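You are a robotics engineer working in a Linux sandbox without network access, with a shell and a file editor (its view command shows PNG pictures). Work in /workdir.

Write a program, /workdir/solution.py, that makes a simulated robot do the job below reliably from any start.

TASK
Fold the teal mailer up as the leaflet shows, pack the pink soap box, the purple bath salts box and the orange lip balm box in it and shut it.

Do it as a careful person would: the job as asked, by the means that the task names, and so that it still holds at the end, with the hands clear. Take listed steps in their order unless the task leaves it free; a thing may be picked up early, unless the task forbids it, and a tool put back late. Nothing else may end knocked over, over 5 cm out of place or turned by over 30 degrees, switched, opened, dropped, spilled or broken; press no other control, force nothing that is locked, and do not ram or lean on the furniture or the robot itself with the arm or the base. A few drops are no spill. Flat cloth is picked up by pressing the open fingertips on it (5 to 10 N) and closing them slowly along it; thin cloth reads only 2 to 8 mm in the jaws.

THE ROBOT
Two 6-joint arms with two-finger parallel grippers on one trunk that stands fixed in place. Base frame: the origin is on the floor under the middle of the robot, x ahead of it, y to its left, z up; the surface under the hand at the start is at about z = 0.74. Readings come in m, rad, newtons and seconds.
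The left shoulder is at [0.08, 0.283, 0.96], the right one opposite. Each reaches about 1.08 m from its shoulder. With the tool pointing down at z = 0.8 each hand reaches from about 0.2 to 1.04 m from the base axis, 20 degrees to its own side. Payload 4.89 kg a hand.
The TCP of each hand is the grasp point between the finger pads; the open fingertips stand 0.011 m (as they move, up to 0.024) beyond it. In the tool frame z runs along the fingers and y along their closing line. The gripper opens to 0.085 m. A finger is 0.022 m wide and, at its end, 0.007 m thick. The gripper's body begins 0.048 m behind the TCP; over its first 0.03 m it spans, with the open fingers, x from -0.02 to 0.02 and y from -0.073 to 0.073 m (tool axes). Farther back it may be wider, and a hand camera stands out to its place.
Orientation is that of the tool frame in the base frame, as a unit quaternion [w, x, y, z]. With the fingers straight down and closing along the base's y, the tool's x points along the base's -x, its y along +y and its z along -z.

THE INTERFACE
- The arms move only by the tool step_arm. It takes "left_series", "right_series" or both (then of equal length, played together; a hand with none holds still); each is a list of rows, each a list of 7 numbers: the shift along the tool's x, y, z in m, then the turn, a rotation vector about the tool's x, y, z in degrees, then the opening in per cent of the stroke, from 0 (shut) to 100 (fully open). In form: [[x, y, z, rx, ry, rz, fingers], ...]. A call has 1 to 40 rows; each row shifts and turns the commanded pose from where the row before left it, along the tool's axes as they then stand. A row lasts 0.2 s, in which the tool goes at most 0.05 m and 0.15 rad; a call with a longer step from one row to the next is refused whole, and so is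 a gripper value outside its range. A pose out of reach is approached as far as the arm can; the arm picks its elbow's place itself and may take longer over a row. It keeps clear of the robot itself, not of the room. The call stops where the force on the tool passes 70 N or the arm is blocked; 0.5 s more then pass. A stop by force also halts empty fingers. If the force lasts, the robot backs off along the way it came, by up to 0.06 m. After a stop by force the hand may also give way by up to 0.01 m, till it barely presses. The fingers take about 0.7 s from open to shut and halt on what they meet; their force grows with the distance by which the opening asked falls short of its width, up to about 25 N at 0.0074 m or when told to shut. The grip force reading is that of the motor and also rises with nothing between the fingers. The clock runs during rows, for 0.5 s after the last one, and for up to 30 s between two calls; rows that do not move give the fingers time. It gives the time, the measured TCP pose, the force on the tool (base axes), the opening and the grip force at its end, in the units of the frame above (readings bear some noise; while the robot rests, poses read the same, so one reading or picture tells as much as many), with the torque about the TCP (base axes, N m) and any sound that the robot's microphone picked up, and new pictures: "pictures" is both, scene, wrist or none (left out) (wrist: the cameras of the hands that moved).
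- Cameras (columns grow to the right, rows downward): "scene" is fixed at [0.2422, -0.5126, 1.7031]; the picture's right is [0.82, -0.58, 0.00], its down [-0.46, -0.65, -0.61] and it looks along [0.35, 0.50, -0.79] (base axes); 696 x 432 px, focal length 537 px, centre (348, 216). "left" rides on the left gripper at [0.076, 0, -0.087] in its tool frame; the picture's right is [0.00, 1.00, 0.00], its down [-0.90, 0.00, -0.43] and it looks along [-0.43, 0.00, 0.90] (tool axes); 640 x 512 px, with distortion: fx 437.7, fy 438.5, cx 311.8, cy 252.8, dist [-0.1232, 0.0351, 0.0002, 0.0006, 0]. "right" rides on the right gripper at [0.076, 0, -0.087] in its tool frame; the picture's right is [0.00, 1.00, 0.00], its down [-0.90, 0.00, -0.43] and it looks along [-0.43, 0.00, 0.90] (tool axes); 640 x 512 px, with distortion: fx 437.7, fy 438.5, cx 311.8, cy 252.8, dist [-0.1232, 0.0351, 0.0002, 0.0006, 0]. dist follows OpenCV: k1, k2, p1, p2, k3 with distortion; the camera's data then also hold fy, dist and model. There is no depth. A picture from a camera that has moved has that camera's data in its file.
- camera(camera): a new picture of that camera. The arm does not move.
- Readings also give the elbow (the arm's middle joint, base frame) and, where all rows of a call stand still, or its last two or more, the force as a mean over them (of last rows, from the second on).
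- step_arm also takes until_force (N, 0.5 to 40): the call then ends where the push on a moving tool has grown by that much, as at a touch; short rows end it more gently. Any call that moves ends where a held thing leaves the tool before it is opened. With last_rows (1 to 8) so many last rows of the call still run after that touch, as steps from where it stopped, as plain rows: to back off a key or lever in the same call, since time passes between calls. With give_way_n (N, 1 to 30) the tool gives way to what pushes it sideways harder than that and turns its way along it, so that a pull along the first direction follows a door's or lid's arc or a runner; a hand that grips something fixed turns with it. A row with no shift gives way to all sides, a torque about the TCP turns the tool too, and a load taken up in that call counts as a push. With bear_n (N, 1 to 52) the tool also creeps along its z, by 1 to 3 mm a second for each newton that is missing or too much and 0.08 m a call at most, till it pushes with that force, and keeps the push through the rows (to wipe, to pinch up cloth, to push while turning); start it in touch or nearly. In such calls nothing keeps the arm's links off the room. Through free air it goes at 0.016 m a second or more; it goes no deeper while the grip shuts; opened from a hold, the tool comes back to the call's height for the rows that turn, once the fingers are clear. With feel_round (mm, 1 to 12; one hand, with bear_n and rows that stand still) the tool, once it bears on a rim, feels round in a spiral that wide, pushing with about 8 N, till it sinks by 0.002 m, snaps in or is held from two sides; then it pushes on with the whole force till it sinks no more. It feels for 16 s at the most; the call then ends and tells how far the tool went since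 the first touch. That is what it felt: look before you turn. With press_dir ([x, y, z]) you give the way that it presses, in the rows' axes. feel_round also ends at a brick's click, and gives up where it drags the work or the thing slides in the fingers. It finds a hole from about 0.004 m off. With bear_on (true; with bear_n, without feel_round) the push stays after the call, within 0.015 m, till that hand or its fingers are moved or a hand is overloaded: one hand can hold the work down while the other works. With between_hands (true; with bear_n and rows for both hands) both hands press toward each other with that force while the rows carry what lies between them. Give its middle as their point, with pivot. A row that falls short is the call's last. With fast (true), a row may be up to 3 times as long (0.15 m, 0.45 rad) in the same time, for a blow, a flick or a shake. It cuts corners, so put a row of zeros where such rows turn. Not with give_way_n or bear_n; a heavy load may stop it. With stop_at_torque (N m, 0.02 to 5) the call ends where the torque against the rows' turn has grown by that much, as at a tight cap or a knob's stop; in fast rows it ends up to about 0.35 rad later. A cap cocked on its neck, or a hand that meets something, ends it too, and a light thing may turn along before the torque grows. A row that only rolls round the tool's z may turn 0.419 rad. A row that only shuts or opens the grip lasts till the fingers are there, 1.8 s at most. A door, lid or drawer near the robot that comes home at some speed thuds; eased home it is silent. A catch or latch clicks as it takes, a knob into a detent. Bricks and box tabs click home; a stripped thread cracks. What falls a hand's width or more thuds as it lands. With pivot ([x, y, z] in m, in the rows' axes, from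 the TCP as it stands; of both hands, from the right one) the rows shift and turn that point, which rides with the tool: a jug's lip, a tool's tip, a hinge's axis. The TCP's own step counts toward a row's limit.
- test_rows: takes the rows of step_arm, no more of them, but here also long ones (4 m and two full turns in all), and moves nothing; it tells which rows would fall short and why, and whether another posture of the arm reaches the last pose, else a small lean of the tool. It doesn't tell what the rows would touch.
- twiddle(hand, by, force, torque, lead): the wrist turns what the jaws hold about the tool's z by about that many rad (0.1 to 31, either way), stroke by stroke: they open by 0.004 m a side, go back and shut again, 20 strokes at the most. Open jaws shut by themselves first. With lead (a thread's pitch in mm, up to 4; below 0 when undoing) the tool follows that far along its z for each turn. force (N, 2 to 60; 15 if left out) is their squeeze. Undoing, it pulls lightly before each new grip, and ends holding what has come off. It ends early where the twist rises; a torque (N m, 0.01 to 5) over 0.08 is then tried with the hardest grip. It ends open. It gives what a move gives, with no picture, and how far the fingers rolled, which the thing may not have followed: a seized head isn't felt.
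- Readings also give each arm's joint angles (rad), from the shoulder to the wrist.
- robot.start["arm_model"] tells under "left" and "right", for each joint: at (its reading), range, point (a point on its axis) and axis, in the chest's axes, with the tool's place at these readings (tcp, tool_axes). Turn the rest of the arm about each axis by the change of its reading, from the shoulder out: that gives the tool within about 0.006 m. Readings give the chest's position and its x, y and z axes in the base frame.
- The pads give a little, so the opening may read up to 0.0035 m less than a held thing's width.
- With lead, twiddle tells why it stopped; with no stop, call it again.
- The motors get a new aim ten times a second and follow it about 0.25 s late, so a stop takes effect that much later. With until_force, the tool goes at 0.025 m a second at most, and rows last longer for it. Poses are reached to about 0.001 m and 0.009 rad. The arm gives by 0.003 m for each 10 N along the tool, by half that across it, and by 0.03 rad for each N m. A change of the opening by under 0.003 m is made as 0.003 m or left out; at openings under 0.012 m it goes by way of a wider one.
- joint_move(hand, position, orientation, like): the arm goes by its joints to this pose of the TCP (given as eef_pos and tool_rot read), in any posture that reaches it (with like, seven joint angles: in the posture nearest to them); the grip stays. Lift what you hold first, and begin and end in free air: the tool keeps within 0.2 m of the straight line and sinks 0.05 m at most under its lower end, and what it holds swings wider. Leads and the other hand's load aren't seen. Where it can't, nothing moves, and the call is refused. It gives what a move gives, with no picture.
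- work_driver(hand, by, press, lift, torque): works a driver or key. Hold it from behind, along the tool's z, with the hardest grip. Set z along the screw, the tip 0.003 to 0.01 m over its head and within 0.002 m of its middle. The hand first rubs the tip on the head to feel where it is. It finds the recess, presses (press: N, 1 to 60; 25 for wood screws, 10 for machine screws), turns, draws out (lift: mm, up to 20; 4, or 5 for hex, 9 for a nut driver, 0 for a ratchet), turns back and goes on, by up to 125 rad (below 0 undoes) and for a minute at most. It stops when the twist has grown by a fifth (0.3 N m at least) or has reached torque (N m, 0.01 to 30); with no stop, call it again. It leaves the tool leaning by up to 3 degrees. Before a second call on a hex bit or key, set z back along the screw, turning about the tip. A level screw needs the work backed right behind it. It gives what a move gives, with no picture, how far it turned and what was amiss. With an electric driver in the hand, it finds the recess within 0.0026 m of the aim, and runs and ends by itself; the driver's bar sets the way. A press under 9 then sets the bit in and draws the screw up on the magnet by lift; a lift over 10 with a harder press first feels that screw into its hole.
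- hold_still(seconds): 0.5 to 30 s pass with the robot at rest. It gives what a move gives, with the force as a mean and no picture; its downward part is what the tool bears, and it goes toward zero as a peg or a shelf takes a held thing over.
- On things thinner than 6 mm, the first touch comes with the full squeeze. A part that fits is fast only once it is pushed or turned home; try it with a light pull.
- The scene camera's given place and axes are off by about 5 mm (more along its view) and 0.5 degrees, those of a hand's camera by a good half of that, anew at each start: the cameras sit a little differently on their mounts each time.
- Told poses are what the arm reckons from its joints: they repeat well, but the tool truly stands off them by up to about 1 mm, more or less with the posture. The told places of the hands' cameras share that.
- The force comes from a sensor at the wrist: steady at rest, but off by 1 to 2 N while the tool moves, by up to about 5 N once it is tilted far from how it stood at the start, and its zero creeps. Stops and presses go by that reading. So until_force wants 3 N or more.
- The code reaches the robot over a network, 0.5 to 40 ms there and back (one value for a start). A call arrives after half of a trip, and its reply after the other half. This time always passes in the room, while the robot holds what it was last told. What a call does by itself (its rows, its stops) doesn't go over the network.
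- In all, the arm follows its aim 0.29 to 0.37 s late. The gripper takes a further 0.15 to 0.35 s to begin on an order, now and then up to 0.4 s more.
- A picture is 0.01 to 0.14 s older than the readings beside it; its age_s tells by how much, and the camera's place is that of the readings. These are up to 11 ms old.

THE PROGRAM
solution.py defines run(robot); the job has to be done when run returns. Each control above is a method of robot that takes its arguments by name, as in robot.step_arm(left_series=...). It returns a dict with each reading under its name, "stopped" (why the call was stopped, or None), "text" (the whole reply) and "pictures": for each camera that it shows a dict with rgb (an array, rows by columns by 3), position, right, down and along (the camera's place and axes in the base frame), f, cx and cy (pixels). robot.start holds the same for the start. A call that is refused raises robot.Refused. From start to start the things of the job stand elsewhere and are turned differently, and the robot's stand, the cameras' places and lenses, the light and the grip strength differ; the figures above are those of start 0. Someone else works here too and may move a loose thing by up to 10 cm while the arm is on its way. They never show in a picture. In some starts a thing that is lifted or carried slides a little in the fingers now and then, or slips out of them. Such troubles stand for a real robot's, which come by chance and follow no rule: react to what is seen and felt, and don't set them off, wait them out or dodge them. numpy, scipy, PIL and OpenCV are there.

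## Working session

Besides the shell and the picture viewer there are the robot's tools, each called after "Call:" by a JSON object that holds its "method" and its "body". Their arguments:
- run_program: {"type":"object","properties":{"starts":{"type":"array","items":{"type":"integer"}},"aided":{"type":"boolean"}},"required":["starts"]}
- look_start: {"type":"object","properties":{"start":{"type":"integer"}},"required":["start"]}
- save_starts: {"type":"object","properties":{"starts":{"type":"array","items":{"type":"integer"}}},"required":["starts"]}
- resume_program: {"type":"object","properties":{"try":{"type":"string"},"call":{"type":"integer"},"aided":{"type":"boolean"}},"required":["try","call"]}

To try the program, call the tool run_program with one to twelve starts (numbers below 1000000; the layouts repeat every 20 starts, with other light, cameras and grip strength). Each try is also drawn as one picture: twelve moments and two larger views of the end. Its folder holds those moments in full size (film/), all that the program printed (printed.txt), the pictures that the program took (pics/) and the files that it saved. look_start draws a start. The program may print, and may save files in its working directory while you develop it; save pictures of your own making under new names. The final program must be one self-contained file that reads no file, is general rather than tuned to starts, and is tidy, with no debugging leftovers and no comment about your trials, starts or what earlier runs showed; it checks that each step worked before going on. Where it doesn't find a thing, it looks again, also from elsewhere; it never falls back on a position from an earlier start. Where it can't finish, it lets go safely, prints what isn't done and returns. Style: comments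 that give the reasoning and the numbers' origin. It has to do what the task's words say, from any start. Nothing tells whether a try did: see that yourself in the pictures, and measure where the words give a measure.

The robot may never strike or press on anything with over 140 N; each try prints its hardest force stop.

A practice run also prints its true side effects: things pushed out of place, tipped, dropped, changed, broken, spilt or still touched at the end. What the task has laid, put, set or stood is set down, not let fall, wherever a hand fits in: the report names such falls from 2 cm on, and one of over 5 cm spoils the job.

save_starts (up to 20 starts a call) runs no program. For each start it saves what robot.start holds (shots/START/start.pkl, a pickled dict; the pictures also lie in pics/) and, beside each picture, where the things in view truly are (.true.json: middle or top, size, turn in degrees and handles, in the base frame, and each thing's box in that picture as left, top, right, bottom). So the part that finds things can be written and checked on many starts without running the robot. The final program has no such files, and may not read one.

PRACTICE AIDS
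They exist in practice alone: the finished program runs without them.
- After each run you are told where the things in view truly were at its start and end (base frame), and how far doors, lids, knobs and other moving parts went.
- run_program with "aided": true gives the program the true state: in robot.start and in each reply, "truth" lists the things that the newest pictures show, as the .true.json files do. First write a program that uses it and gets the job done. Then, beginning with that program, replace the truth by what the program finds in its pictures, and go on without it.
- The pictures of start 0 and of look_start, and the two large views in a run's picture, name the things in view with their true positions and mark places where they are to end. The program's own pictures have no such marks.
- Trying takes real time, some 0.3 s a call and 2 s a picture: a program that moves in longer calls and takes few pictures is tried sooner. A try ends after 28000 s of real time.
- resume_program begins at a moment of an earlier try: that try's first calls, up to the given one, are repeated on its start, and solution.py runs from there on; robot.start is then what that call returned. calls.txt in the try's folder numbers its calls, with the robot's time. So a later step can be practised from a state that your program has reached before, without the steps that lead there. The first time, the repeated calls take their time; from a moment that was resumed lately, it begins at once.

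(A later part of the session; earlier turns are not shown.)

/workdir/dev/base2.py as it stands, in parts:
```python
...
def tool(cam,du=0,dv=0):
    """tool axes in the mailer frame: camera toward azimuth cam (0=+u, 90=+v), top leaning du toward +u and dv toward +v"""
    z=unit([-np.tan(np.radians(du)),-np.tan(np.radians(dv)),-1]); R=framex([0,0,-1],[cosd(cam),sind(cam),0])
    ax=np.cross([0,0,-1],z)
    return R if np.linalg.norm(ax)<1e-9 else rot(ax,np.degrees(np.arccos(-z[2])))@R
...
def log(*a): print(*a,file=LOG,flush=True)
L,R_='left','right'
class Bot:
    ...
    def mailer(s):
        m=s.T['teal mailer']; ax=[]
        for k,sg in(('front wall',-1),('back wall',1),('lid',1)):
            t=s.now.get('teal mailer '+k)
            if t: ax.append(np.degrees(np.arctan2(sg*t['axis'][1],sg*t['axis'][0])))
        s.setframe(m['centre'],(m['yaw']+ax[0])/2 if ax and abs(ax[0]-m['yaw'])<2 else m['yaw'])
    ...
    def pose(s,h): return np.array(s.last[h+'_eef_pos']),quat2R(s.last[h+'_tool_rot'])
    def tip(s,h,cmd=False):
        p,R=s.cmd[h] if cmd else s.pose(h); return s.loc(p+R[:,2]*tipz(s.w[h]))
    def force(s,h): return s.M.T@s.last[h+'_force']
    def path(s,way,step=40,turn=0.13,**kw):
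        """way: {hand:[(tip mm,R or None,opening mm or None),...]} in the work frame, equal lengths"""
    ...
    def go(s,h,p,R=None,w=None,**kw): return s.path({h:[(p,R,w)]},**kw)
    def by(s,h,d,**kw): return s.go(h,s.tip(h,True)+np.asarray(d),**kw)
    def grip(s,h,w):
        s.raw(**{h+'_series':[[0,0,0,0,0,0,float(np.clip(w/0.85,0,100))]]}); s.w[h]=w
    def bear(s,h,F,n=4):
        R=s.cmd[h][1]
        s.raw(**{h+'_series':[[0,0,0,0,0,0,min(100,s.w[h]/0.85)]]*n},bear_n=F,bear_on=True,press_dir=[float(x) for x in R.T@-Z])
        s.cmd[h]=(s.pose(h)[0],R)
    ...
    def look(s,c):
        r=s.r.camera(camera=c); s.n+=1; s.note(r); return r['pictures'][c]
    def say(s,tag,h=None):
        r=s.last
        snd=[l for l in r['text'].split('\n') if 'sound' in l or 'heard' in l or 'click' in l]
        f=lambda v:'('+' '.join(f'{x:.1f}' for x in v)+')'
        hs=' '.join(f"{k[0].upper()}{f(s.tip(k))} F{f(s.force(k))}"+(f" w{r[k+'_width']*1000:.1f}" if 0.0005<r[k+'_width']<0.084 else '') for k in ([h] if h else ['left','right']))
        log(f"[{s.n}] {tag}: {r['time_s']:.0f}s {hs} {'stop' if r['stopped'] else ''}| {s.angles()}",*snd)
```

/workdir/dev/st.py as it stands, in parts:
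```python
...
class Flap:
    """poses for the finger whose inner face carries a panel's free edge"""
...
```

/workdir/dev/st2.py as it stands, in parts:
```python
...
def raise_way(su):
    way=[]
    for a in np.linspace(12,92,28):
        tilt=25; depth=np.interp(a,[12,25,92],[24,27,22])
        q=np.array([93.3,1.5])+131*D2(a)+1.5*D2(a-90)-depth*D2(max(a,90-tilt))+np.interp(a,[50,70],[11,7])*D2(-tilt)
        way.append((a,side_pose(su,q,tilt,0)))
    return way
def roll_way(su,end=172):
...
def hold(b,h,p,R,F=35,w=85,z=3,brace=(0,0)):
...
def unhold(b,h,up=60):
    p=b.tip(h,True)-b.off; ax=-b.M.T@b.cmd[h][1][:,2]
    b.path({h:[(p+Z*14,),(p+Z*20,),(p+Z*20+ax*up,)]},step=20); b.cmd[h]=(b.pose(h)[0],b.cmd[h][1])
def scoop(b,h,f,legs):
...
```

Call:
{"method": "resume_program", "body": {"try": "036_start19", "call": 142, "aided": true}}

```text
start 19: the program ran to its end; ended at 328 s after 13 calls; force stops 0; side effects: gift right side is still touched; gift right roll is still touched; gift right inner is still touched; gift front is still touched; gift lid is still touched; picture: runs/039_start19/film.png
truly, at the start (base frame, m): teal mailer middle [0.442, 0.231, 0.741], turned -87.0 degrees; pink soap box middle [0.66, 0.445, 0.75], turned 78.0 degrees; teal mailer inside top [0.446, 0.232, 0.743], turned -87.0 degrees; purple bath salts box middle [0.641, 0.035, 0.749], turned -85.0 degrees; orange lip balm box middle [0.652, -0.165, 0.749], turned -42.0 degrees; teal mailer left lid wing middle [0.613, 0.347, 0.741], turned to 0.0 degrees (shut 90.0, open 0.0); teal mailer left back ear middle [0.523, 0.351, 0.741], turned to 0.0 degrees (shut 90.0, open 0.0); teal mailer right lid wing middle [0.625, 0.136, 0.741], turned to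 0.0 degrees (shut 90.0, open 0.0); teal mailer right inner wall middle [0.454, 0.034, 0.741], turned to 0.0 degrees (shut 90.0, open 0.0); teal mailer right back ear middle [0.536, 0.121, 0.741], turned to 0.0 degrees (shut 90.0, open 0.0); teal mailer right wall top middle [0.452, 0.07, 0.741], turned to 0.0 degrees (shut 90.0, open 0.0); teal mailer left wall top middle [0.433, 0.393, 0.741], turned to 0.0 degrees (shut 90.0, open 0.0); teal mailer left inner wall middle [0.431, 0.428, 0.741], turned to 0.0 degrees (shut 90.0, open 0.0); teal mailer left outer wall middle [0.435, 0.357, 0.741], turned to -0.0 degrees (shut 90.0, open 0.0); teal mailer lid middle [0.619, 0.241, 0.741], turned to -0.0 degrees (shut 90.0, open 0.0); mailer leaflet middle [0.877, -0.288, 0.873], turned -89.0 degrees
truly, at the end (base frame, m): teal mailer middle [0.456, 0.074, 0.741], turned -87.0 degrees; pink soap box middle [0.66, 0.445, 0.75], turned 78.0 degrees; teal mailer inside top [0.46, 0.074, 0.743], turned -87.0 degrees; purple bath salts box middle [0.64, -0.08, 0.749], turned 0.0 degrees; orange lip balm box middle [0.652, -0.165, 0.749], turned -42.0 degrees; teal mailer right outer wall middle [0.462, -0.02, 0.774], turned to 90.0 degrees (shut 90.0, open 0.0); teal mailer right inner wall middle [0.461, -0.013, 0.777], turned to 110.8 degrees (shut 90.0, open 0.0); teal mailer right front ear middle [0.431, -0.018, 0.772], turned to 89.6 degrees (shut 90.0, open 0.0); teal mailer right wall top middle [0.462, -0.016, 0.808], turned to 69.3 degrees (shut 90.0, open 0.0); teal mailer right back ear middle [0.494, -0.015, 0.774], turned to 89.6 degrees (shut 90.0, open 0.0); teal mailer front wall middle [0.401, 0.07, 0.774], turned to 91.3 degrees (shut 90.0, open 0.0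); teal mailer back wall middle [0.514, 0.077, 0.774], turned to 88.0 degrees (shut 90.0, open 0.0); teal mailer left front ear middle [0.42, 0.167, 0.772], turned to 77.1 degrees (shut 90.0, open 0.0); teal mailer lid middle [0.522, 0.077, 0.861], turned to -5.7 degrees (shut 90.0, open 0.0); teal mailer left back ear middle [0.484, 0.172, 0.773], turned to 74.7 degrees (shut 90.0, open 0.0); teal mailer right lid wing middle [0.529, -0.028, 0.861], turned to -1.2 degrees (shut 90.0, open 0.0)
truly, parts that move: teal mailer left lid wing turns from 90 (shut) to 0 (open) degrees: 0 at the start, -3.8 to 0 on the way, -1.2 at the end; teal mailer left back ear turns from 90 (shut) to 0 (open) degrees: 0 at the start, 0 to 74.7 on the way, 74.7 at the end; teal mailer right lid wing turns from 90 (shut) to 0 (open) degrees: 0 at the start, -1.2 to 0 on the way, -1.2 at the end; teal mailer right inner wall turns from 90 (shut) to 0 (open) degrees: 0 at the start, 0 to 121.6 on the way, 110.8 at the end; teal mailer right back ear turns from 90 (shut) to 0 (open) degrees: 0 at the start, 0 to 89.9 on the way, 89.6 at the end; teal mailer right wall top turns from 90 (shut) to 0 (open) degrees: 0 at the start, 0 to 69.3 on the way, 69.3 at the end; teal mailer left wall top turns from 90 (shut) to 0 (open) degrees: 0 at the start, 0 to 0 on the way, -0 at the end; teal mailer left inner wall turns from 90 (shut) to 0 (open) degrees: 0 at the start, 0 to 0 on the way, 0 at the end
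```

```bash
cd /workdir; dev/L; ls runs/039*/pics
```

```text
[1] start: 314s L(-100.5 0.1 45.0) F(-1.1 -2.1 24.0) w21.9 R(89.6 9.6 15.4) F(8.4 -4.2 5.6) w12.3 | M(0 0 1) y0 F=91 B=91 Ro=90 Rt=58 Ri=119 LFe=77 RFe=90 LBe=75 Lw=-4
[2] align: 316s L(-100.5 0.1 44.9) F(-1.1 -2.3 24.2) w21.9 R(88.9 10.2 15.9) F(-0.2 -1.9 0.2) w12.3 | M(0 0 1) y0 
[3] pinch: 317s R(90.4 10.5 16.0) F(4.5 -1.4 -1.1) w9.3 | M(0 0 2) y0 Ri=122
24.6
[8] look: 321s L(-11.1 -1.4 64.2) F(-6.9 -8.3 13.5) w81.9 R(90.3 11.9 15.8) F(2.3 3.3 -0.4) w9.6 | M(-0 6 1) y-3 lid=-15 Rt=59 Ri=120 RBe=90
[9] down: 324s R(90.3 12.0 15.7) F(4.7 2.0 18.7) w9.6 | M(-0 6 1) y-3 
[]
[10] down: 326s R(90.3 12.1 15.6) F(6.7 0.4 35.4) w9.6 | M(-0 6 1) y-3 lid=-11 Rt=61 Ri=118
[]
[11] down: 328s R(90.3 12.0 14.6) F(8.0 -0.9 49.5) w9.6 | M(-0 6 1) y-3 B=88 lid=-6 Rt=69 Ri=111
[]
{'name': 'teal mailer right inner wall', 'centre': [0.461, -0.013, 0.777], 'handles': [[0.461, -0.013, 0.753]], 'moves': 'turns', 'axis': [-1.0, -0.06, 0.0], 'pivot': [0.461, -0.013, 0.809], 'now': 110.8, 'shut_open': [90.0, 0.0]}
{'name': 'teal mailer right wall top', 'centre': [0.462, -0.016, 0.808], 'moves': 'turns', 'axis': [-1.0, -0.06, 0.0], 'pivot': [0.462, -0.02, 0.807], 'now': 69.3, 'shut_open': [90.0, 0.0]}
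{'name': 'teal mailer right outer wall', 'centre': [0.462, -0.02, 0.774], 'moves': 'turns', 'axis': [-1.0, -0.06, 0.0], 'pivot': [0.462, -0.02, 0.741], 'now': 90.0, 'shut_open': [90.0, 0.0]}
188_scene.json
188_scene.png
194_left.json
194_left.png
195_right.json
195_right.png
199_left.json
199_left.png
200_right.json
200_right.png
```

```bash
cd /workdir; python3 -c "
import cv2,numpy as np
a=cv2.imread('runs/039_start19/pics/199_left.png');b=cv2.imread('runs/039_start19/pics/200_right.png')
cv2.imwrite('view/t.png',cv2.resize(np.hstack([a,b]),None,fx=1.4,fy=1.4))"
```

```text
(no output)
```

View /workdir/view/t.png

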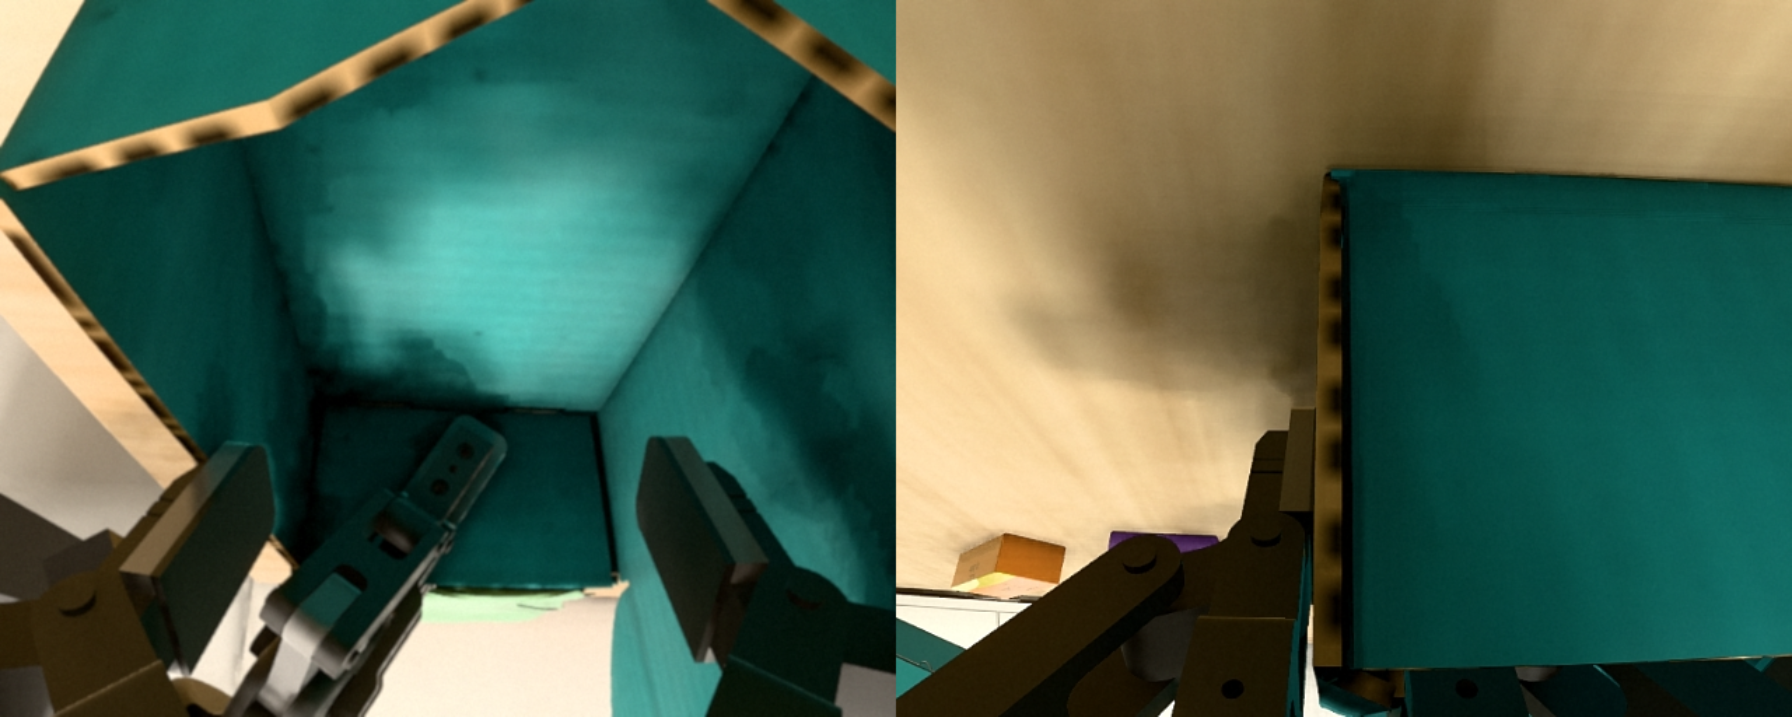

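```bash
cd /workdir; python3 -c "
import cv2,numpy as np
a=cv2.imread('runs/039_start19/pics/199_left.png');b=cv2.imread('runs/039_start19/pics/194_left.png')
f=lambda a:cv2.resize((255*(a[260:320,215:445]/255.)**0.5).astype('u1')[::-1,::-1],None,fx=6,fy=6,interpolation=cv2.INTER_CUBIC)
cv2.imwrite('view/t.png',np.vstack([f(b),f(a)]))"; tail -3 runs/039*/calls.txt
cat > dev/e.py <<'E'
def txt(b): log([l for l in b.last['text'].split('\n') if not l.startswith(('left','right','chest','time_s','truth','head'))])
def run(robot):
    b=Bot(robot); b.look('scene'); b.mailer(); su=1; h=R_; g=L; b.w[h]=4
    b.go(g,[-30,-4,90],None,40); b.say('away')
    for F in (52,52,52):
        b.bear(h,F,12); b.say('down',h); txt(b)
    b.look(g)
    for k in range(3):
        b.by(h,[0,0,-2],step=1); b.say('more',h); txt(b)
    b.look(g); log(b.T['teal mailer right inner wall']); log(b.T['teal mailer right wall top']); log(b.T['teal mailer right outer wall'])
E
cat dev/base2.py dev/st.py dev/st2.py dev/e.py > solution.py
```

```text
153 328.2 s step_arm
154 328.2 s camera
155 328.2 s camera
```

View /workdir/view/t.png

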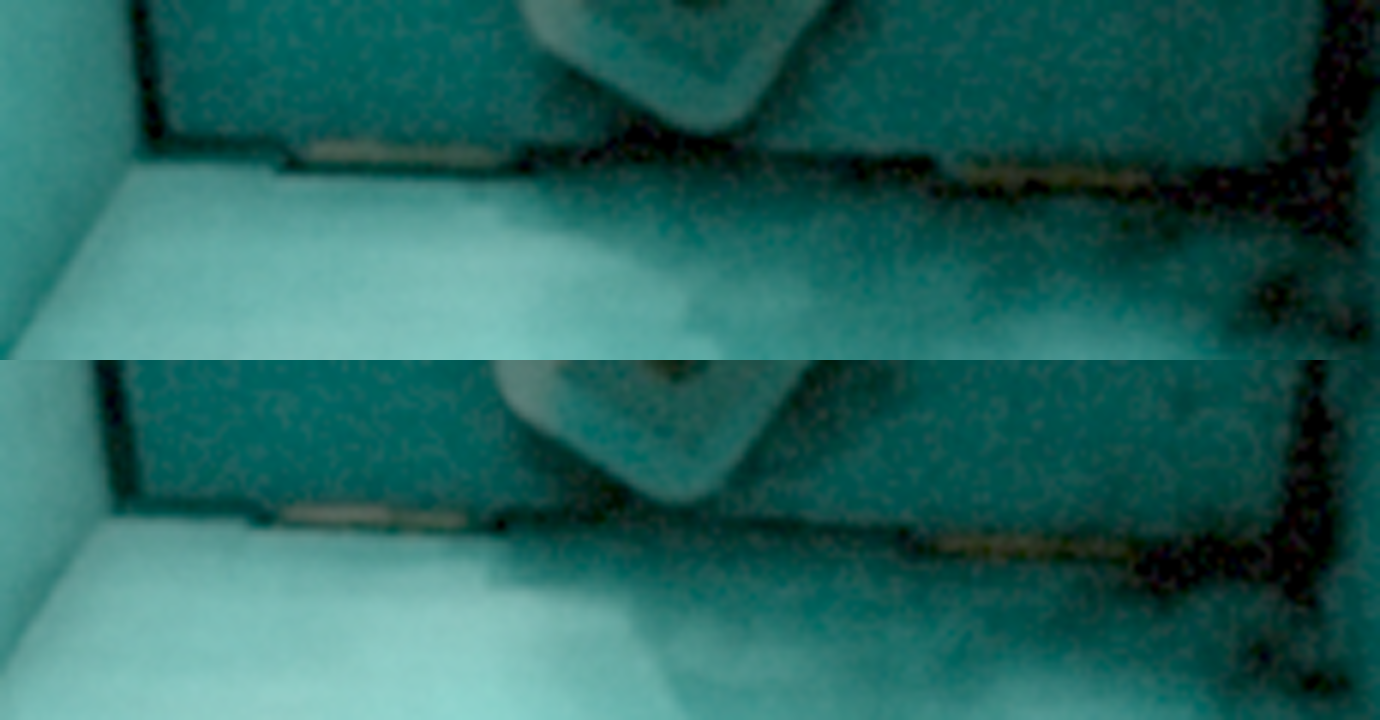

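Call:
{"method": "resume_program", "body": {"try": "039_start19", "call": 153, "aided": true}}

```text
start 19: the program ran to its end; ended at 342 s after 11 calls; force stops 0; side effects: gift right side is still touched; gift right roll is still touched; gift right inner is still touched; picture: runs/040_start19/film.png
truly, at the start (base frame, m): teal mailer middle [0.442, 0.231, 0.741], turned -87.0 degrees; pink soap box middle [0.66, 0.445, 0.75], turned 78.0 degrees; teal mailer inside top [0.446, 0.232, 0.743], turned -87.0 degrees; purple bath salts box middle [0.641, 0.035, 0.749], turned -85.0 degrees; orange lip balm box middle [0.652, -0.165, 0.749], turned -42.0 degrees; teal mailer left lid wing middle [0.613, 0.347, 0.741], turned to 0.0 degrees (shut 90.0, open 0.0); teal mailer left back ear middle [0.523, 0.351, 0.741], turned to 0.0 degrees (shut 90.0, open 0.0); teal mailer right lid wing middle [0.625, 0.136, 0.741], turned to 0.0 degrees (shut 90.0, open 0.0); teal mailer right inner wall middle [0.454, 0.034, 0.741], turned to 0.0 degrees (shut 90.0, open 0.0); teal mailer right back ear middle [0.536, 0.121, 0.741], turned to 0.0 degrees (shut 90.0, open 0.0); teal mailer right wall top middle [0.452, 0.07, 0.741], turned to 0.0 degrees (shut 90.0, open 0.0); teal mailer left wall top middle [0.433, 0.393, 0.741], turned to 0.0 degrees (shut 90.0, open 0.0); teal mailer left inner wall middle [0.431, 0.428, 0.741], turned to 0.0 degrees (shut 90.0, open 0.0); teal mailer left outer wall middle [0.435, 0.357, 0.741], turned to -0.0 degrees (shut 90.0, open 0.0); teal mailer lid middle [0.619, 0.241, 0.741], turned to -0.0 degrees (shut 90.0, open 0.0); mailer leaflet middle [0.877, -0.288, 0.873], turned -89.0 degrees
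truly, at the end (base frame, m): teal mailer middle [0.455, 0.074, 0.742], turned -86.0 degrees; teal mailer inside top [0.459, 0.075, 0.743], turned -86.0 degrees; purple bath salts box middle [0.64, -0.08, 0.749], turned 0.0 degrees; orange lip balm box middle [0.652, -0.165, 0.749], turned -42.0 degrees; teal mailer right inner wall middle [0.461, -0.012, 0.774], turned to 86.1 degrees (shut 90.0, open 0.0); teal mailer right outer wall middle [0.462, -0.019, 0.774], turned to 90.0 degrees (shut 90.0, open 0.0); teal mailer right front ear middle [0.431, -0.018, 0.772], turned to 89.6 degrees (shut 90.0, open 0.0); teal mailer right wall top middle [0.461, -0.015, 0.806], turned to 94.4 degrees (shut 90.0, open 0.0); teal mailer right back ear middle [0.494, -0.013, 0.774], turned to 89.6 degrees (shut 90.0, open 0.0); teal mailer lid middle [0.521, 0.079, 0.861], turned to -4.8 degrees (shut 90.0, open 0.0); teal mailer left lid wing middle [0.514, 0.185, 0.861], turned to -1.2 degrees (shut 90.0, open 0.0); teal mailer left front ear middle [0.416, 0.167, 0.772], turned to 77.1 degrees (shut 90.0, open 0.0); teal mailer left back ear middle [0.481, 0.173, 0.774], turned to 74.7 degrees (shut 90.0, open 0.0); teal mailer front wall middle [0.399, 0.07, 0.774], turned to 91.1 degrees (shut 90.0, open 0.0); teal mailer back wall middle [0.512, 0.079, 0.774], turned to 87.5 degrees (shut 90.0, open 0.0); teal mailer right lid wing middle [0.529, -0.026, 0.861], turned to -1.2 degrees (shut 90.0, open 0.0)
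truly, parts that move: teal mailer left lid wing turns from 90 (shut) to 0 (open) degrees: 0 at the start, -3.8 to 0 on the way, -1.2 at the end; teal mailer left back ear turns from 90 (shut) to 0 (open) degrees: 0 at the start, 0 to 74.7 on the way, 74.7 at the end; teal mailer right lid wing turns from 90 (shut) to 0 (open) degrees: 0 at the start, -1.2 to 0 on the way, -1.2 at the end; teal mailer right inner wall turns from 90 (shut) to 0 (open) degrees: 0 at the start, 0 to 121.6 on the way, 86.1 at the end; teal mailer right back ear turns from 90 (shut) to 0 (open) degrees: 0 at the start, 0 to 89.6 on the way, 89.6 at the end; teal mailer right wall top turns from 90 (shut) to 0 (open) degrees: 0 at the start, 0 to 94.4 on the way, 94.4 at the end; teal mailer left wall top turns from 90 (shut) to 0 (open) degrees: 0 at the start, 0 to 0 on the way, -0 at the end; teal mailer left inner wall turns from 90 (shut) to 0 (open) degrees: 0 at the start, 0 to 0 on the way, 0 at the end
```

```bash
cd /workdir; dev/L; ls runs/040*/pics
```

```text
left-the-tool 2 stopped in row 1 (left hand): the held t
[3] away: 330s L(-29.5 -4.0 90.1) F(0.0 -1.6 -1.4) w39.9 R(90.4 10.3 14.5) F(8.2 -1.0 49.9) w9.6 | M(0 0 1) y-0 F=91 B=87 lid=-5 Ro=90 Rt=70 Ri=110 LFe=77 RFe=90 LBe=75
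[4] down: 333s R(89.8 10.2 12.3) F(7.6 0.2 52.8) w9.6 | M(0 0 2) y1 Rt=88 Ri=93 heard: click, click
['heard: click, click']
[5] down: 336s R(89.6 10.2 12.0) F(7.5 0.1 53.3) w9.6 | M(-0 -1 2) y1 Rt=90 Ri=90
[]
[6] down: 339s R(89.5 10.1 11.8) F(5.0 0.2 50.7) w9.6 | M(-0 -1 2) y1 Rt=92 Ri=89
[]
[8] more: 340s R(89.5 10.1 11.8) F(5.4 -0.1 55.3) w9.6 | M(-0 -1 2) y1 RBe=90
[]
[9] more: 341s R(89.2 10.1 11.7) F(6.1 -0.1 60.2) w9.6 | M(-0 -1 2) y1 Rt=94 Ri=87
[]
[10] more: 342s R(89.2 10.1 11.6) F(6.3 -0.3 65.1) w9.6 | M(-0 -1 2) y1 
[]
{'name': 'teal mailer right inner wall', 'centre': [0.461, -0.012, 0.774], 'handles': [[0.461, -0.012, 0.75]], 'moves': 'turns', 'axis': [-1.0, -0.08, 0.0], 'pivot': [0.461, -0.012, 0.806], 'now': 86.1, 'shut_open': [90.0, 0.0]}
{'name': 'teal mailer right wall top', 'centre': [0.461, -0.015, 0.806], 'moves': 'turns', 'axis': [-1.0, -0.08, 0.0], 'pivot': [0.462, -0.019, 0.806], 'now': 94.4, 'shut_open': [90.0, 0.0]}
{'name': 'teal mailer right outer wall', 'centre': [0.462, -0.019, 0.774], 'moves': 'turns', 'axis': [-1.0, -0.08, 0.0], 'pivot': [0.462, -0.019, 0.741], 'now': 90.0, 'shut_open': [90.0, 0.0]}
200_scene.json
200_scene.png
206_left.json
206_left.png
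210_left.json
210_left.png
```

```bash
cd /workdir
tail -12 runs/040*/calls.txt | head -6
cat > dev/e.py <<'E'
def txt(b): log([l for l in b.last['text'].split('\n') if not l.startswith(('left','right','chest','time_s','truth','head'))])
def lock(b,h,su):
    R=tool(-90,0,-32)
    b.go(h,[su*90,10,20],R,14); b.grip(h,6); b.say('pinch',h)
    for k in range(4):
        b.bear(h,50,10); b.say('down',h)
        if 'click' in b.last['text']: break
    p=b.tip(h); b.go(h,p+Z*17); b.cmd[h]=(b.pose(h)[0],b.cmd[h][1]); b.grip(h,30); b.say('open',h); b.by(h,[0,-30,70])
def run(robot):
    b=Bot(robot); b.look('scene'); b.mailer(); b.w[R_]=4
    b.by(R_,[0,0,17]); b.say('less',R_); b.cmd[R_]=(b.pose(R_)[0],b.cmd[R_][1]); b.grip(R_,30); b.say('open',R_); b.by(R_,[0,-30,70]); b.look('scene'); b.say('free',R_)
    su=-1; h,g=L,R_; b.mailer()
    b.path({h:[([-60,-20,130],),([su*235,0,120],tool(-90),0)]})
    RH=tool(-90-90*su,-18*su,-2)
    b.path({g:[([-su*70,-30,180],RH,24),([-su*40,-4,70],)]}); hold(b,g,(-30*su,0),RH,w=24); b.mailer()
    b.go(h,[su*235,0,80],tool(-90),0); f=Flap((161.7*su,0),(su,0),67,-90); scoop(b,h,f,[(15,8),(35,12),(54,12)])
    W=[w for a,w in raise_way(su)]
    b.path({h:[([su*242,0,5],W[0][1],0),([su*235,0,5],),([su*230,0,8],),([su*225,0,12],),([su*220,0,17],)]+W[3:]}); b.say('raise',h)
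    W=[w for a,w in roll_way(su)]
    b.path({h:W[:22]}); b.say('roll',h)
    b.path({h:W[22:30]}); b.say('roll',h)
    b.path({h:W[30:35]}); b.say('roll',h)
    b.path({h:[([su*85,0,30],tool(-90),22),([su*87,10,28],tool(-90,0,-32),18)]}); b.say('lean',h)
    lock(b,h,su); unhold(b,g); b.look('scene'); b.say('end')
E
cat dev/base2.py dev/st.py dev/st2.py dev/e.py > solution.py
```

```text
153 328.2 s step_arm
154 328.2 s camera
155 329.1 s step_arm
156 329.9 s step_arm
157 332.9 s step_arm
158 335.9 s step_arm
```

Call:
{"method": "resume_program", "body": {"try": "040_start19", "call": 157, "aided": true}}

```text
start 19: the program crashed; ended at 384 s after 23 calls; force stops 1, the hardest at 70 N; side effects: gift is still touched; gift left side is still touched; gift left inner is still touched; picture: runs/041_start19/film.png
truly, at the start (base frame, m): teal mailer middle [0.442, 0.231, 0.741], turned -87.0 degrees; pink soap box middle [0.66, 0.445, 0.75], turned 78.0 degrees; teal mailer inside top [0.446, 0.232, 0.743], turned -87.0 degrees; purple bath salts box middle [0.641, 0.035, 0.749], turned -85.0 degrees; orange lip balm box middle [0.652, -0.165, 0.749], turned -42.0 degrees; teal mailer left lid wing middle [0.613, 0.347, 0.741], turned to 0.0 degrees (shut 90.0, open 0.0); teal mailer left back ear middle [0.523, 0.351, 0.741], turned to 0.0 degrees (shut 90.0, open 0.0); teal mailer right lid wing middle [0.625, 0.136, 0.741], turned to 0.0 degrees (shut 90.0, open 0.0); teal mailer right inner wall middle [0.454, 0.034, 0.741], turned to 0.0 degrees (shut 90.0, open 0.0); teal mailer right back ear middle [0.536, 0.121, 0.741], turned to 0.0 degrees (shut 90.0, open 0.0); teal mailer right wall top middle [0.452, 0.07, 0.741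], turned to 0.0 degrees (shut 90.0, open 0.0); teal mailer left wall top middle [0.433, 0.393, 0.741], turned to 0.0 degrees (shut 90.0, open 0.0); teal mailer left inner wall middle [0.431, 0.428, 0.741], turned to 0.0 degrees (shut 90.0, open 0.0); teal mailer left outer wall middle [0.435, 0.357, 0.741], turned to -0.0 degrees (shut 90.0, open 0.0); teal mailer lid middle [0.619, 0.241, 0.741], turned to -0.0 degrees (shut 90.0, open 0.0); mailer leaflet middle [0.877, -0.288, 0.873], turned -89.0 degrees
truly, at the end (base frame, m): teal mailer middle [0.454, 0.071, 0.741], turned -85.0 degrees; teal mailer inside top [0.458, 0.072, 0.743], turned -85.0 degrees; orange lip balm box middle [0.652, -0.165, 0.749], turned -42.0 degrees; teal mailer left inner wall middle [0.448, 0.148, 0.776], turned to 63.8 degrees (shut 90.0, open 0.0); teal mailer left wall top middle [0.447, 0.162, 0.806], turned to 97.6 degrees (shut 90.0, open 0.0); teal mailer left back ear middle [0.479, 0.164, 0.774], turned to 89.4 degrees (shut 90.0, open 0.0); teal mailer left front ear middle [0.414, 0.158, 0.774], turned to 89.4 degrees (shut 90.0, open 0.0); teal mailer right inner wall middle [0.462, -0.015, 0.775], turned to 92.6 degrees (shut 90.0, open 0.0); teal mailer right outer wall middle [0.462, -0.022, 0.774], turned to 89.6 degrees (shut 90.0, open 0.0); teal mailer right front ear middle [0.429, -0.021, 0.774], turned to 89.5 degrees (shut 90.0, open 0.0); teal mailer right back ear middle [0.495, -0.016, 0.774], turned to 89.5 degrees (shut 90.0, open 0.0); teal mailer right wall top middle [0.462, -0.019, 0.807], turned to 86.7 degrees (shut 90.0, open 0.0); teal mailer front wall middle [0.396, 0.066, 0.774], turned to 87.0 degrees (shut 90.0, open 0.0); teal mailer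 back wall middle [0.512, 0.076, 0.774], turned to 87.3 degrees (shut 90.0, open 0.0); teal mailer lid middle [0.521, 0.077, 0.861], turned to -4.8 degrees (shut 90.0, open 0.0); teal mailer right lid wing middle [0.53, -0.029, 0.861], turned to -1.2 degrees (shut 90.0, open 0.0)
truly, parts that move: teal mailer left lid wing turns from 90 (shut) to 0 (open) degrees: 0 at the start, -1.2 to 0 on the way, -1.2 at the end; teal mailer left back ear turns from 90 (shut) to 0 (open) degrees: 0 at the start, 0 to 89.9 on the way, 89.4 at the end; teal mailer right lid wing turns from 90 (shut) to 0 (open) degrees: 0 at the start, -1.2 to 0 on the way, -1.2 at the end; teal mailer right inner wall turns from 90 (shut) to 0 (open) degrees: 0 at the start, 0 to 110.8 on the way, 92.6 at the end; teal mailer right back ear turns from 90 (shut) to 0 (open) degrees: 0 at the start, 0 to 89.6 on the way, 89.5 at the end; teal mailer right wall top turns from 90 (shut) to 0 (open) degrees: 0 at the start, 0 to 88.2 on the way, 86.7 at the end; teal mailer left wall top turns from 90 (shut) to 0 (open) degrees: 0 at the start, 0 to 98.3 on the way, 97.6 at the end; teal mailer left inner wall turns from 90 (shut) to 0 (open) degrees: 0 at the start, 0 to 63.8 on the way, 63.8 at the end
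Traceback (most recent call last):
  File "solution.py", line 313, in run
    b.path({h:W[30:35]}); b.say('roll',h)
    ~~~~~~^^^^^^^^^^^^^^
  File "solution.py", line 91, in path
    log('STOP',s.n,s.last['stopped'],short); raise RuntimeError('stop')
                                             ^^^^^^^^^^^^^^^^^^^^^^^^^^
RuntimeError: stop
```

```bash
cd /workdir; dev/L
```

```text
OFF 2 right 17 ['head pan, tilt: [0.192, 0.915]']
[2] less: 334s R(88.9 8.0 12.2) F(0.5 0.8 12.1) w9.6 | M(-1 -2 2) y1 F=91 B=87 lid=-5 tuck=13 Ro=90 Rt=88 Ri=92 LFe=77 RFe=90 LBe=75 RBe=90
[3] open: 336s R(88.9 7.4 13.2) F(0.2 0.4 1.6) w30.3 | M(-1 -3 1) y1 
[5] free: 337s R(90.1 -22.1 78.8) F(0.0 0.3 -1.3) w30.3 | M(-1 -3 1) y1 
[11] hold: 352s R(29.9 -0.9 5.6) F(-0.3 -1.8 35.2) w25.2 | M(1 1 1) y0 F=88
[15] edge: 360s L(-234.2 0.7 0.1) F(-7.5 -1.2 6.2) | M(0 0 1) y-0 
shift [-0.355   0.6924  0.    ]
[16] lift: 362s L(-232.1 0.7 15.8) F(-5.9 -0.4 0.0) | M(0 0 1) y-0 Lt=7 Li=7
shift [-0.9168  0.706  -0.    ]
[17] lift: 364s L(-222.7 0.7 38.1) F(-5.5 -0.6 1.4) | M(0 0 1) y-0 Lt=19 Li=15
shift [-1.78    0.7716 -0.    ]
[18] lift: 366s L(-207.9 0.8 54.1) F(-3.1 -0.2 1.1) | M(0 0 1) y-0 Lt=30 Li=24
[19] rel: 368s L(-244.1 -0.3 5.1) F(0.4 -0.3 0.5) | M(0 0 1) y-0 Lt=9 Li=6
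[20] raise: 375s L(-97.6 0.3 108.1) F(-1.5 -1.0 0.7) | M(4 -0 1) y-0 Lo=72 Lt=24 Li=17 Rt=87 LFe=87 LBe=87
[21] roll: 380s L(-70.9 0.7 47.3) F(-0.3 -0.2 1.6) w57.9 | M(4 -0 1) y-0 Lo=90 Lt=83 Li=21 LFe=90 LBe=90
[22] roll: 382s L(-77.2 0.9 32.2) F(1.0 -0.8 2.9) w38.4 | M(4 -0 1) y-0 Lt=98 Li=44
STOP 23 stopped in row 5 (right hand): the force on the tool passed its limit at 70 N (the readings are from after the stop); the commanded pose is now the measured one []
```

```bash
cd /workdir; tail -6 runs/041*/calls.txt; ls runs/041*/ runs/041*/film; cat runs/041*/printed.txt | tail -5
```

```text
175 365.5 s step_arm
176 367.7 s step_arm
177 374.9 s step_arm
178 379.9 s step_arm
179 382.2 s step_arm
180 383.7 s step_arm
runs/041_start19/:
calls.txt
film
film.png
log.txt
pics
printed.txt
solution.py

runs/041_start19/film:
00_326s.png
01_326s.png
02_333s.png
03_333s.png
04_337s.png
05_337s.png
06_355s.png
07_355s.png
08_375s.png
09_375s.png
10_384s.png
11_384s.png
    ~~~~~~^^^^^^^^^^^^^^
  File "solution.py", line 91, in path
    log('STOP',s.n,s.last['stopped'],short); raise RuntimeError('stop')
                                             ^^^^^^^^^^^^^^^^^^^^^^^^^^
RuntimeError: stop
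```

View /workdir/runs/041_start19/film.png

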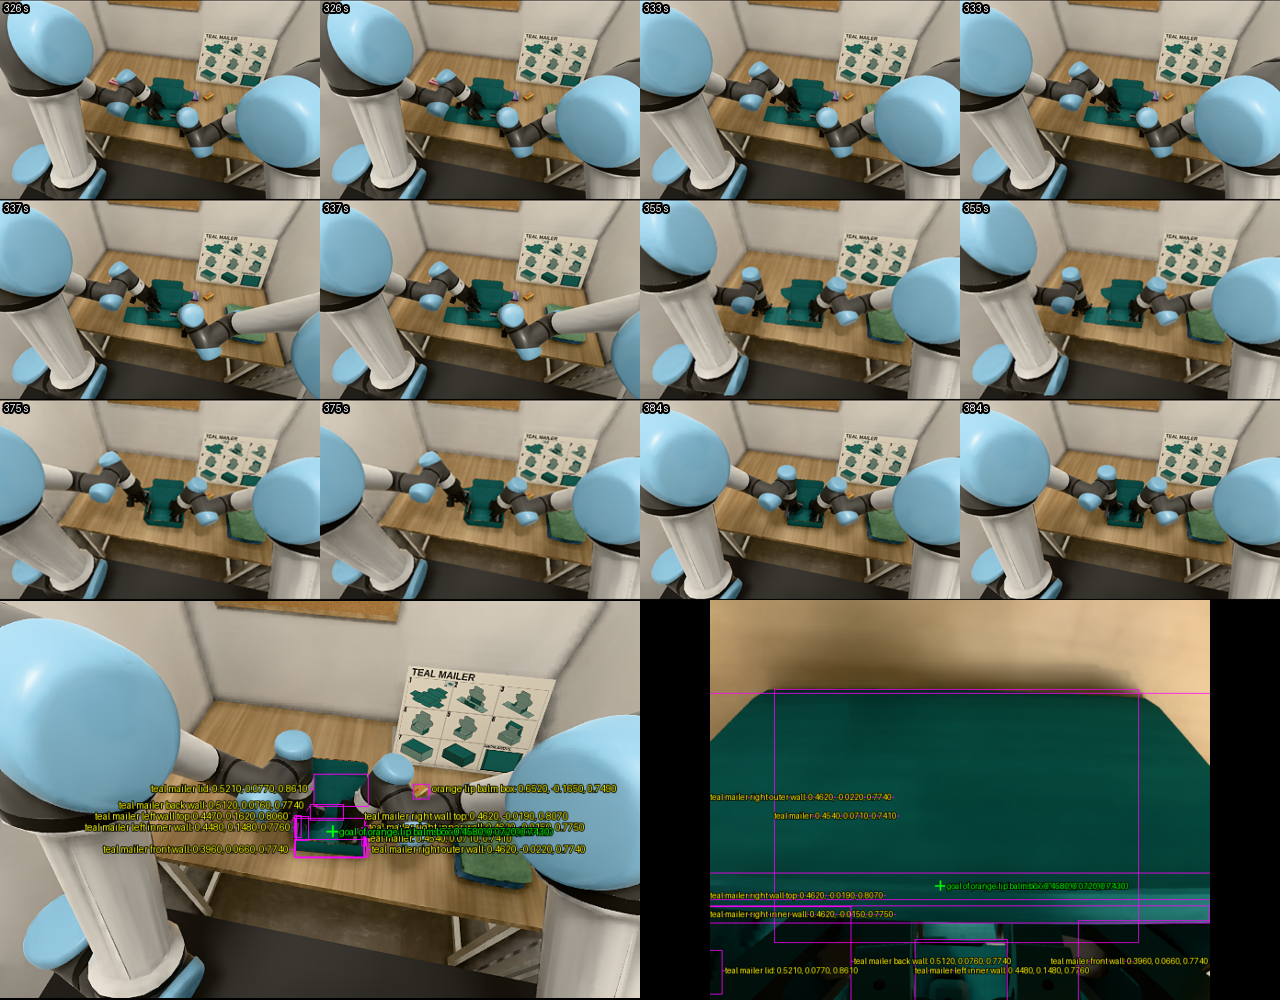

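```bash
cd /workdir; cat > dev/e.py <<'E'
def txt(b): log([l for l in b.last['text'].split('\n') if not l.startswith(('left','right','chest','time_s','truth','head'))])
def run(robot):
    b=Bot(robot); b.look('scene'); b.mailer(); su=-1; h,g=L,R_; b.say('start')
    W=[w for a,w in roll_way(su)]
    for i in range(30,36):
        b.path({h:W[i:i+1]}); b.say('roll'); log(b.last['left_moment'],b.last['right_moment'],b.last['left_grasp_force'])
        if np.linalg.norm(b.force(g))>50: break
    b.look(g); b.look(h)
E
cat dev/base2.py dev/st.py dev/st2.py dev/e.py > solution.py
```

```text
(no output)
```

Call:
{"method": "resume_program", "body": {"try": "041_start19", "call": 179, "aided": true}}

```text
start 19: the program ran to its end; ended at 391 s after 9 calls; force stops 0; side effects: gift is still touched; gift left side is still touched; gift left inner is still touched; gift front is still touched; picture: runs/042_start19/film.png
truly, at the start (base frame, m): teal mailer middle [0.442, 0.231, 0.741], turned -87.0 degrees; pink soap box middle [0.66, 0.445, 0.75], turned 78.0 degrees; teal mailer inside top [0.446, 0.232, 0.743], turned -87.0 degrees; purple bath salts box middle [0.641, 0.035, 0.749], turned -85.0 degrees; orange lip balm box middle [0.652, -0.165, 0.749], turned -42.0 degrees; teal mailer left lid wing middle [0.613, 0.347, 0.741], turned to 0.0 degrees (shut 90.0, open 0.0); teal mailer left back ear middle [0.523, 0.351, 0.741], turned to 0.0 degrees (shut 90.0, open 0.0); teal mailer right lid wing middle [0.625, 0.136, 0.741], turned to 0.0 degrees (shut 90.0, open 0.0); teal mailer right inner wall middle [0.454, 0.034, 0.741], turned to 0.0 degrees (shut 90.0, open 0.0); teal mailer right back ear middle [0.536, 0.121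, 0.741], turned to 0.0 degrees (shut 90.0, open 0.0); teal mailer right wall top middle [0.452, 0.07, 0.741], turned to 0.0 degrees (shut 90.0, open 0.0); teal mailer left wall top middle [0.433, 0.393, 0.741], turned to 0.0 degrees (shut 90.0, open 0.0); teal mailer left inner wall middle [0.431, 0.428, 0.741], turned to 0.0 degrees (shut 90.0, open 0.0); teal mailer left outer wall middle [0.435, 0.357, 0.741], turned to -0.0 degrees (shut 90.0, open 0.0); teal mailer lid middle [0.619, 0.241, 0.741], turned to -0.0 degrees (shut 90.0, open 0.0); mailer leaflet middle [0.877, -0.288, 0.873], turned -89.0 degrees
truly, at the end (base frame, m): teal mailer middle [0.455, 0.071, 0.741], turned -85.0 degrees; teal mailer inside top [0.459, 0.071, 0.743], turned -85.0 degrees; orange lip balm box middle [0.652, -0.165, 0.749], turned -42.0 degrees; teal mailer left inner wall middle [0.448, 0.149, 0.776], turned to 74.7 degrees (shut 90.0, open 0.0); teal mailer left outer wall middle [0.447, 0.164, 0.774], turned to 89.0 degrees (shut 90.0, open 0.0); teal mailer left wall top middle [0.447, 0.161, 0.807], turned to 89.7 degrees (shut 90.0, open 0.0); teal mailer left front ear middle [0.414, 0.158, 0.774], turned to 89.4 degrees (shut 90.0, open 0.0); teal mailer right inner wall middle [0.462, -0.015, 0.775], turned to 92.6 degrees (shut 90.0, open 0.0); teal mailer right outer wall middle [0.462, -0.023, 0.774], turned to 89.6 degrees (shut 90.0, open 0.0); teal mailer front wall middle [0.397, 0.066, 0.774], turned to 87.1 degrees (shut 90.0, open 0.0); teal mailer right wall top middle [0.462, -0.019, 0.807], turned to 86.7 degrees (shut 90.0, open 0.0); teal mailer back wall middle [0.512, 0.076, 0.774], turned to 87.4 degrees (shut 90.0, open 0.0); teal mailer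 lid middle [0.521, 0.076, 0.861], turned to -4.8 degrees (shut 90.0, open 0.0); teal mailer tuck flap middle [0.525, 0.077, 0.944], turned to 12.6 degrees (shut 90.0, open 0.0); small folded blue t-shirt middle [0.501, -0.35, 0.75], turned -91.0 degrees; small folded green t-shirt middle [0.503, -0.353, 0.771], turned -89.0 degrees
truly, parts that move: teal mailer left lid wing turns from 90 (shut) to 0 (open) degrees: 0 at the start, -1.2 to 0 on the way, -1.2 at the end; teal mailer left back ear turns from 90 (shut) to 0 (open) degrees: 0 at the start, 0 to 89.9 on the way, 89.4 at the end; teal mailer right lid wing turns from 90 (shut) to 0 (open) degrees: 0 at the start, -1.2 to 0 on the way, -1.2 at the end; teal mailer right inner wall turns from 90 (shut) to 0 (open) degrees: 0 at the start, 0 to 110.8 on the way, 92.6 at the end; teal mailer right back ear turns from 90 (shut) to 0 (open) degrees: 0 at the start, 0 to 89.6 on the way, 89.5 at the end; teal mailer right wall top turns from 90 (shut) to 0 (open) degrees: 0 at the start, 0 to 88.2 on the way, 86.7 at the end; teal mailer left wall top turns from 90 (shut) to 0 (open) degrees: 0 at the start, 0 to 98.3 on the way, 89.7 at the end; teal mailer left inner wall turns from 90 (shut) to 0 (open) degrees: 0 at the start, 0 to 74.7 on the way, 74.7 at the end
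```

```bash
cd /workdir; dev/L
```

```text
[1] start: 382s L(-81.1 1.0 32.3) F(1.0 -0.8 2.9) w38.4 R(27.9 -2.1 5.4) F(7.8 -3.7 33.4) w25.5 | M(0 0 1) y0 F=87 B=87 lid=-5 Lt=98 Li=44 Ro=90 Rt=87 Ri=93 LFe=89 RFe=90 LBe=89 RBe=90
[2] roll: 384s L(-78.9 0.1 29.7) F(1.0 0.7 1.9) w35.7 R(27.8 -2.1 5.4) F(7.5 -3.5 33.7) w25.5 | M(0 0 1) y0 Li=46
[-0.08, -0.06, 0.03] [-0.32, 0.34, 0.02] 0.9
[3] roll: 385s L(-80.3 -0.1 27.4) F(1.5 -1.0 1.6) w32.1 R(27.8 -2.0 5.4) F(7.3 -3.6 33.4) w25.5 | M(0 0 1) y0 Li=52
[-0.07, 0.01, -0.02] [-0.3, 0.31, 0.03] 0.7
[4] roll: 386s L(-81.9 -0.1 25.8) F(1.0 0.5 1.5) w29.1 R(27.8 -2.0 5.4) F(7.3 -3.8 33.6) w25.5 | M(0 0 1) y0 Li=56
[-0.05, -0.06, 0.02] [-0.31, 0.31, 0.03] 0.9
[5] roll: 388s L(-83.4 -0.6 24.1) F(1.5 0.1 0.6) w25.2 R(27.8 -2.0 5.4) F(7.4 -3.9 33.8) w25.5 | M(0 0 1) y0 Li=61
[-0.04, -0.07, 0.02] [-0.3, 0.29, 0.03] 0.7
[6] roll: 389s L(-84.5 -0.3 23.2) F(3.9 -2.2 3.5) w22.8 R(27.6 -2.0 5.4) F(7.4 -3.2 33.4) w25.5 | M(-1 1 1) y0 Lt=96 Li=66
[-0.16, -0.03, -0.01] [-0.22, 0.32, 0.02] 2.3
[7] roll: 391s L(-85.3 -0.4 23.8) F(7.5 -2.2 5.4) w21.3 R(27.6 -2.0 5.4) F(6.5 -3.2 33.5) w25.5 | M(-1 1 1) y0 Lt=90 Li=75
[-0.33, -0.02, 0.03] [-0.28, 0.32, 0.04] 12.4
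```

```bash
cd /workdir; cat > dev/e.py <<'E'
def txt(b): log([l for l in b.last['text'].split('\n') if not l.startswith(('left','right','chest','time_s','truth','head'))])
def run(robot):
    b=Bot(robot); b.look('scene'); b.mailer(); su=-1; h,g=L,R_; b.say('start'); b.off=np.zeros(3)
    b.go(h,[su*86,0,23],tool(-90),17); b.say('close')
    b.go(h,[su*88,0,23],tool(-90),13); b.say('close')
    b.go(h,[su*90,0,23],tool(-90),5); b.say('pinch')
    if 'click' not in b.last['text']:
        R=tool(-90,0,-32); b.grip(h,15); b.go(h,[su*89,10,24],R); b.say('lean'); b.grip(h,6); b.say('pinch')
        for k in range(4):
            b.bear(h,50,10); b.say('down',h)
            if 'click' in b.last['text']: break
        p=b.tip(h); b.go(h,p+Z*17); b.cmd[h]=(b.pose(h)[0],b.cmd[h][1])
    b.grip(h,30); b.say('open',h); b.by(h,[0,-20,70]); unhold(b,g); b.look('scene'); b.say('end')
E
cat dev/base2.py dev/st.py dev/st2.py dev/e.py > solution.py
```

```text
(no output)
```

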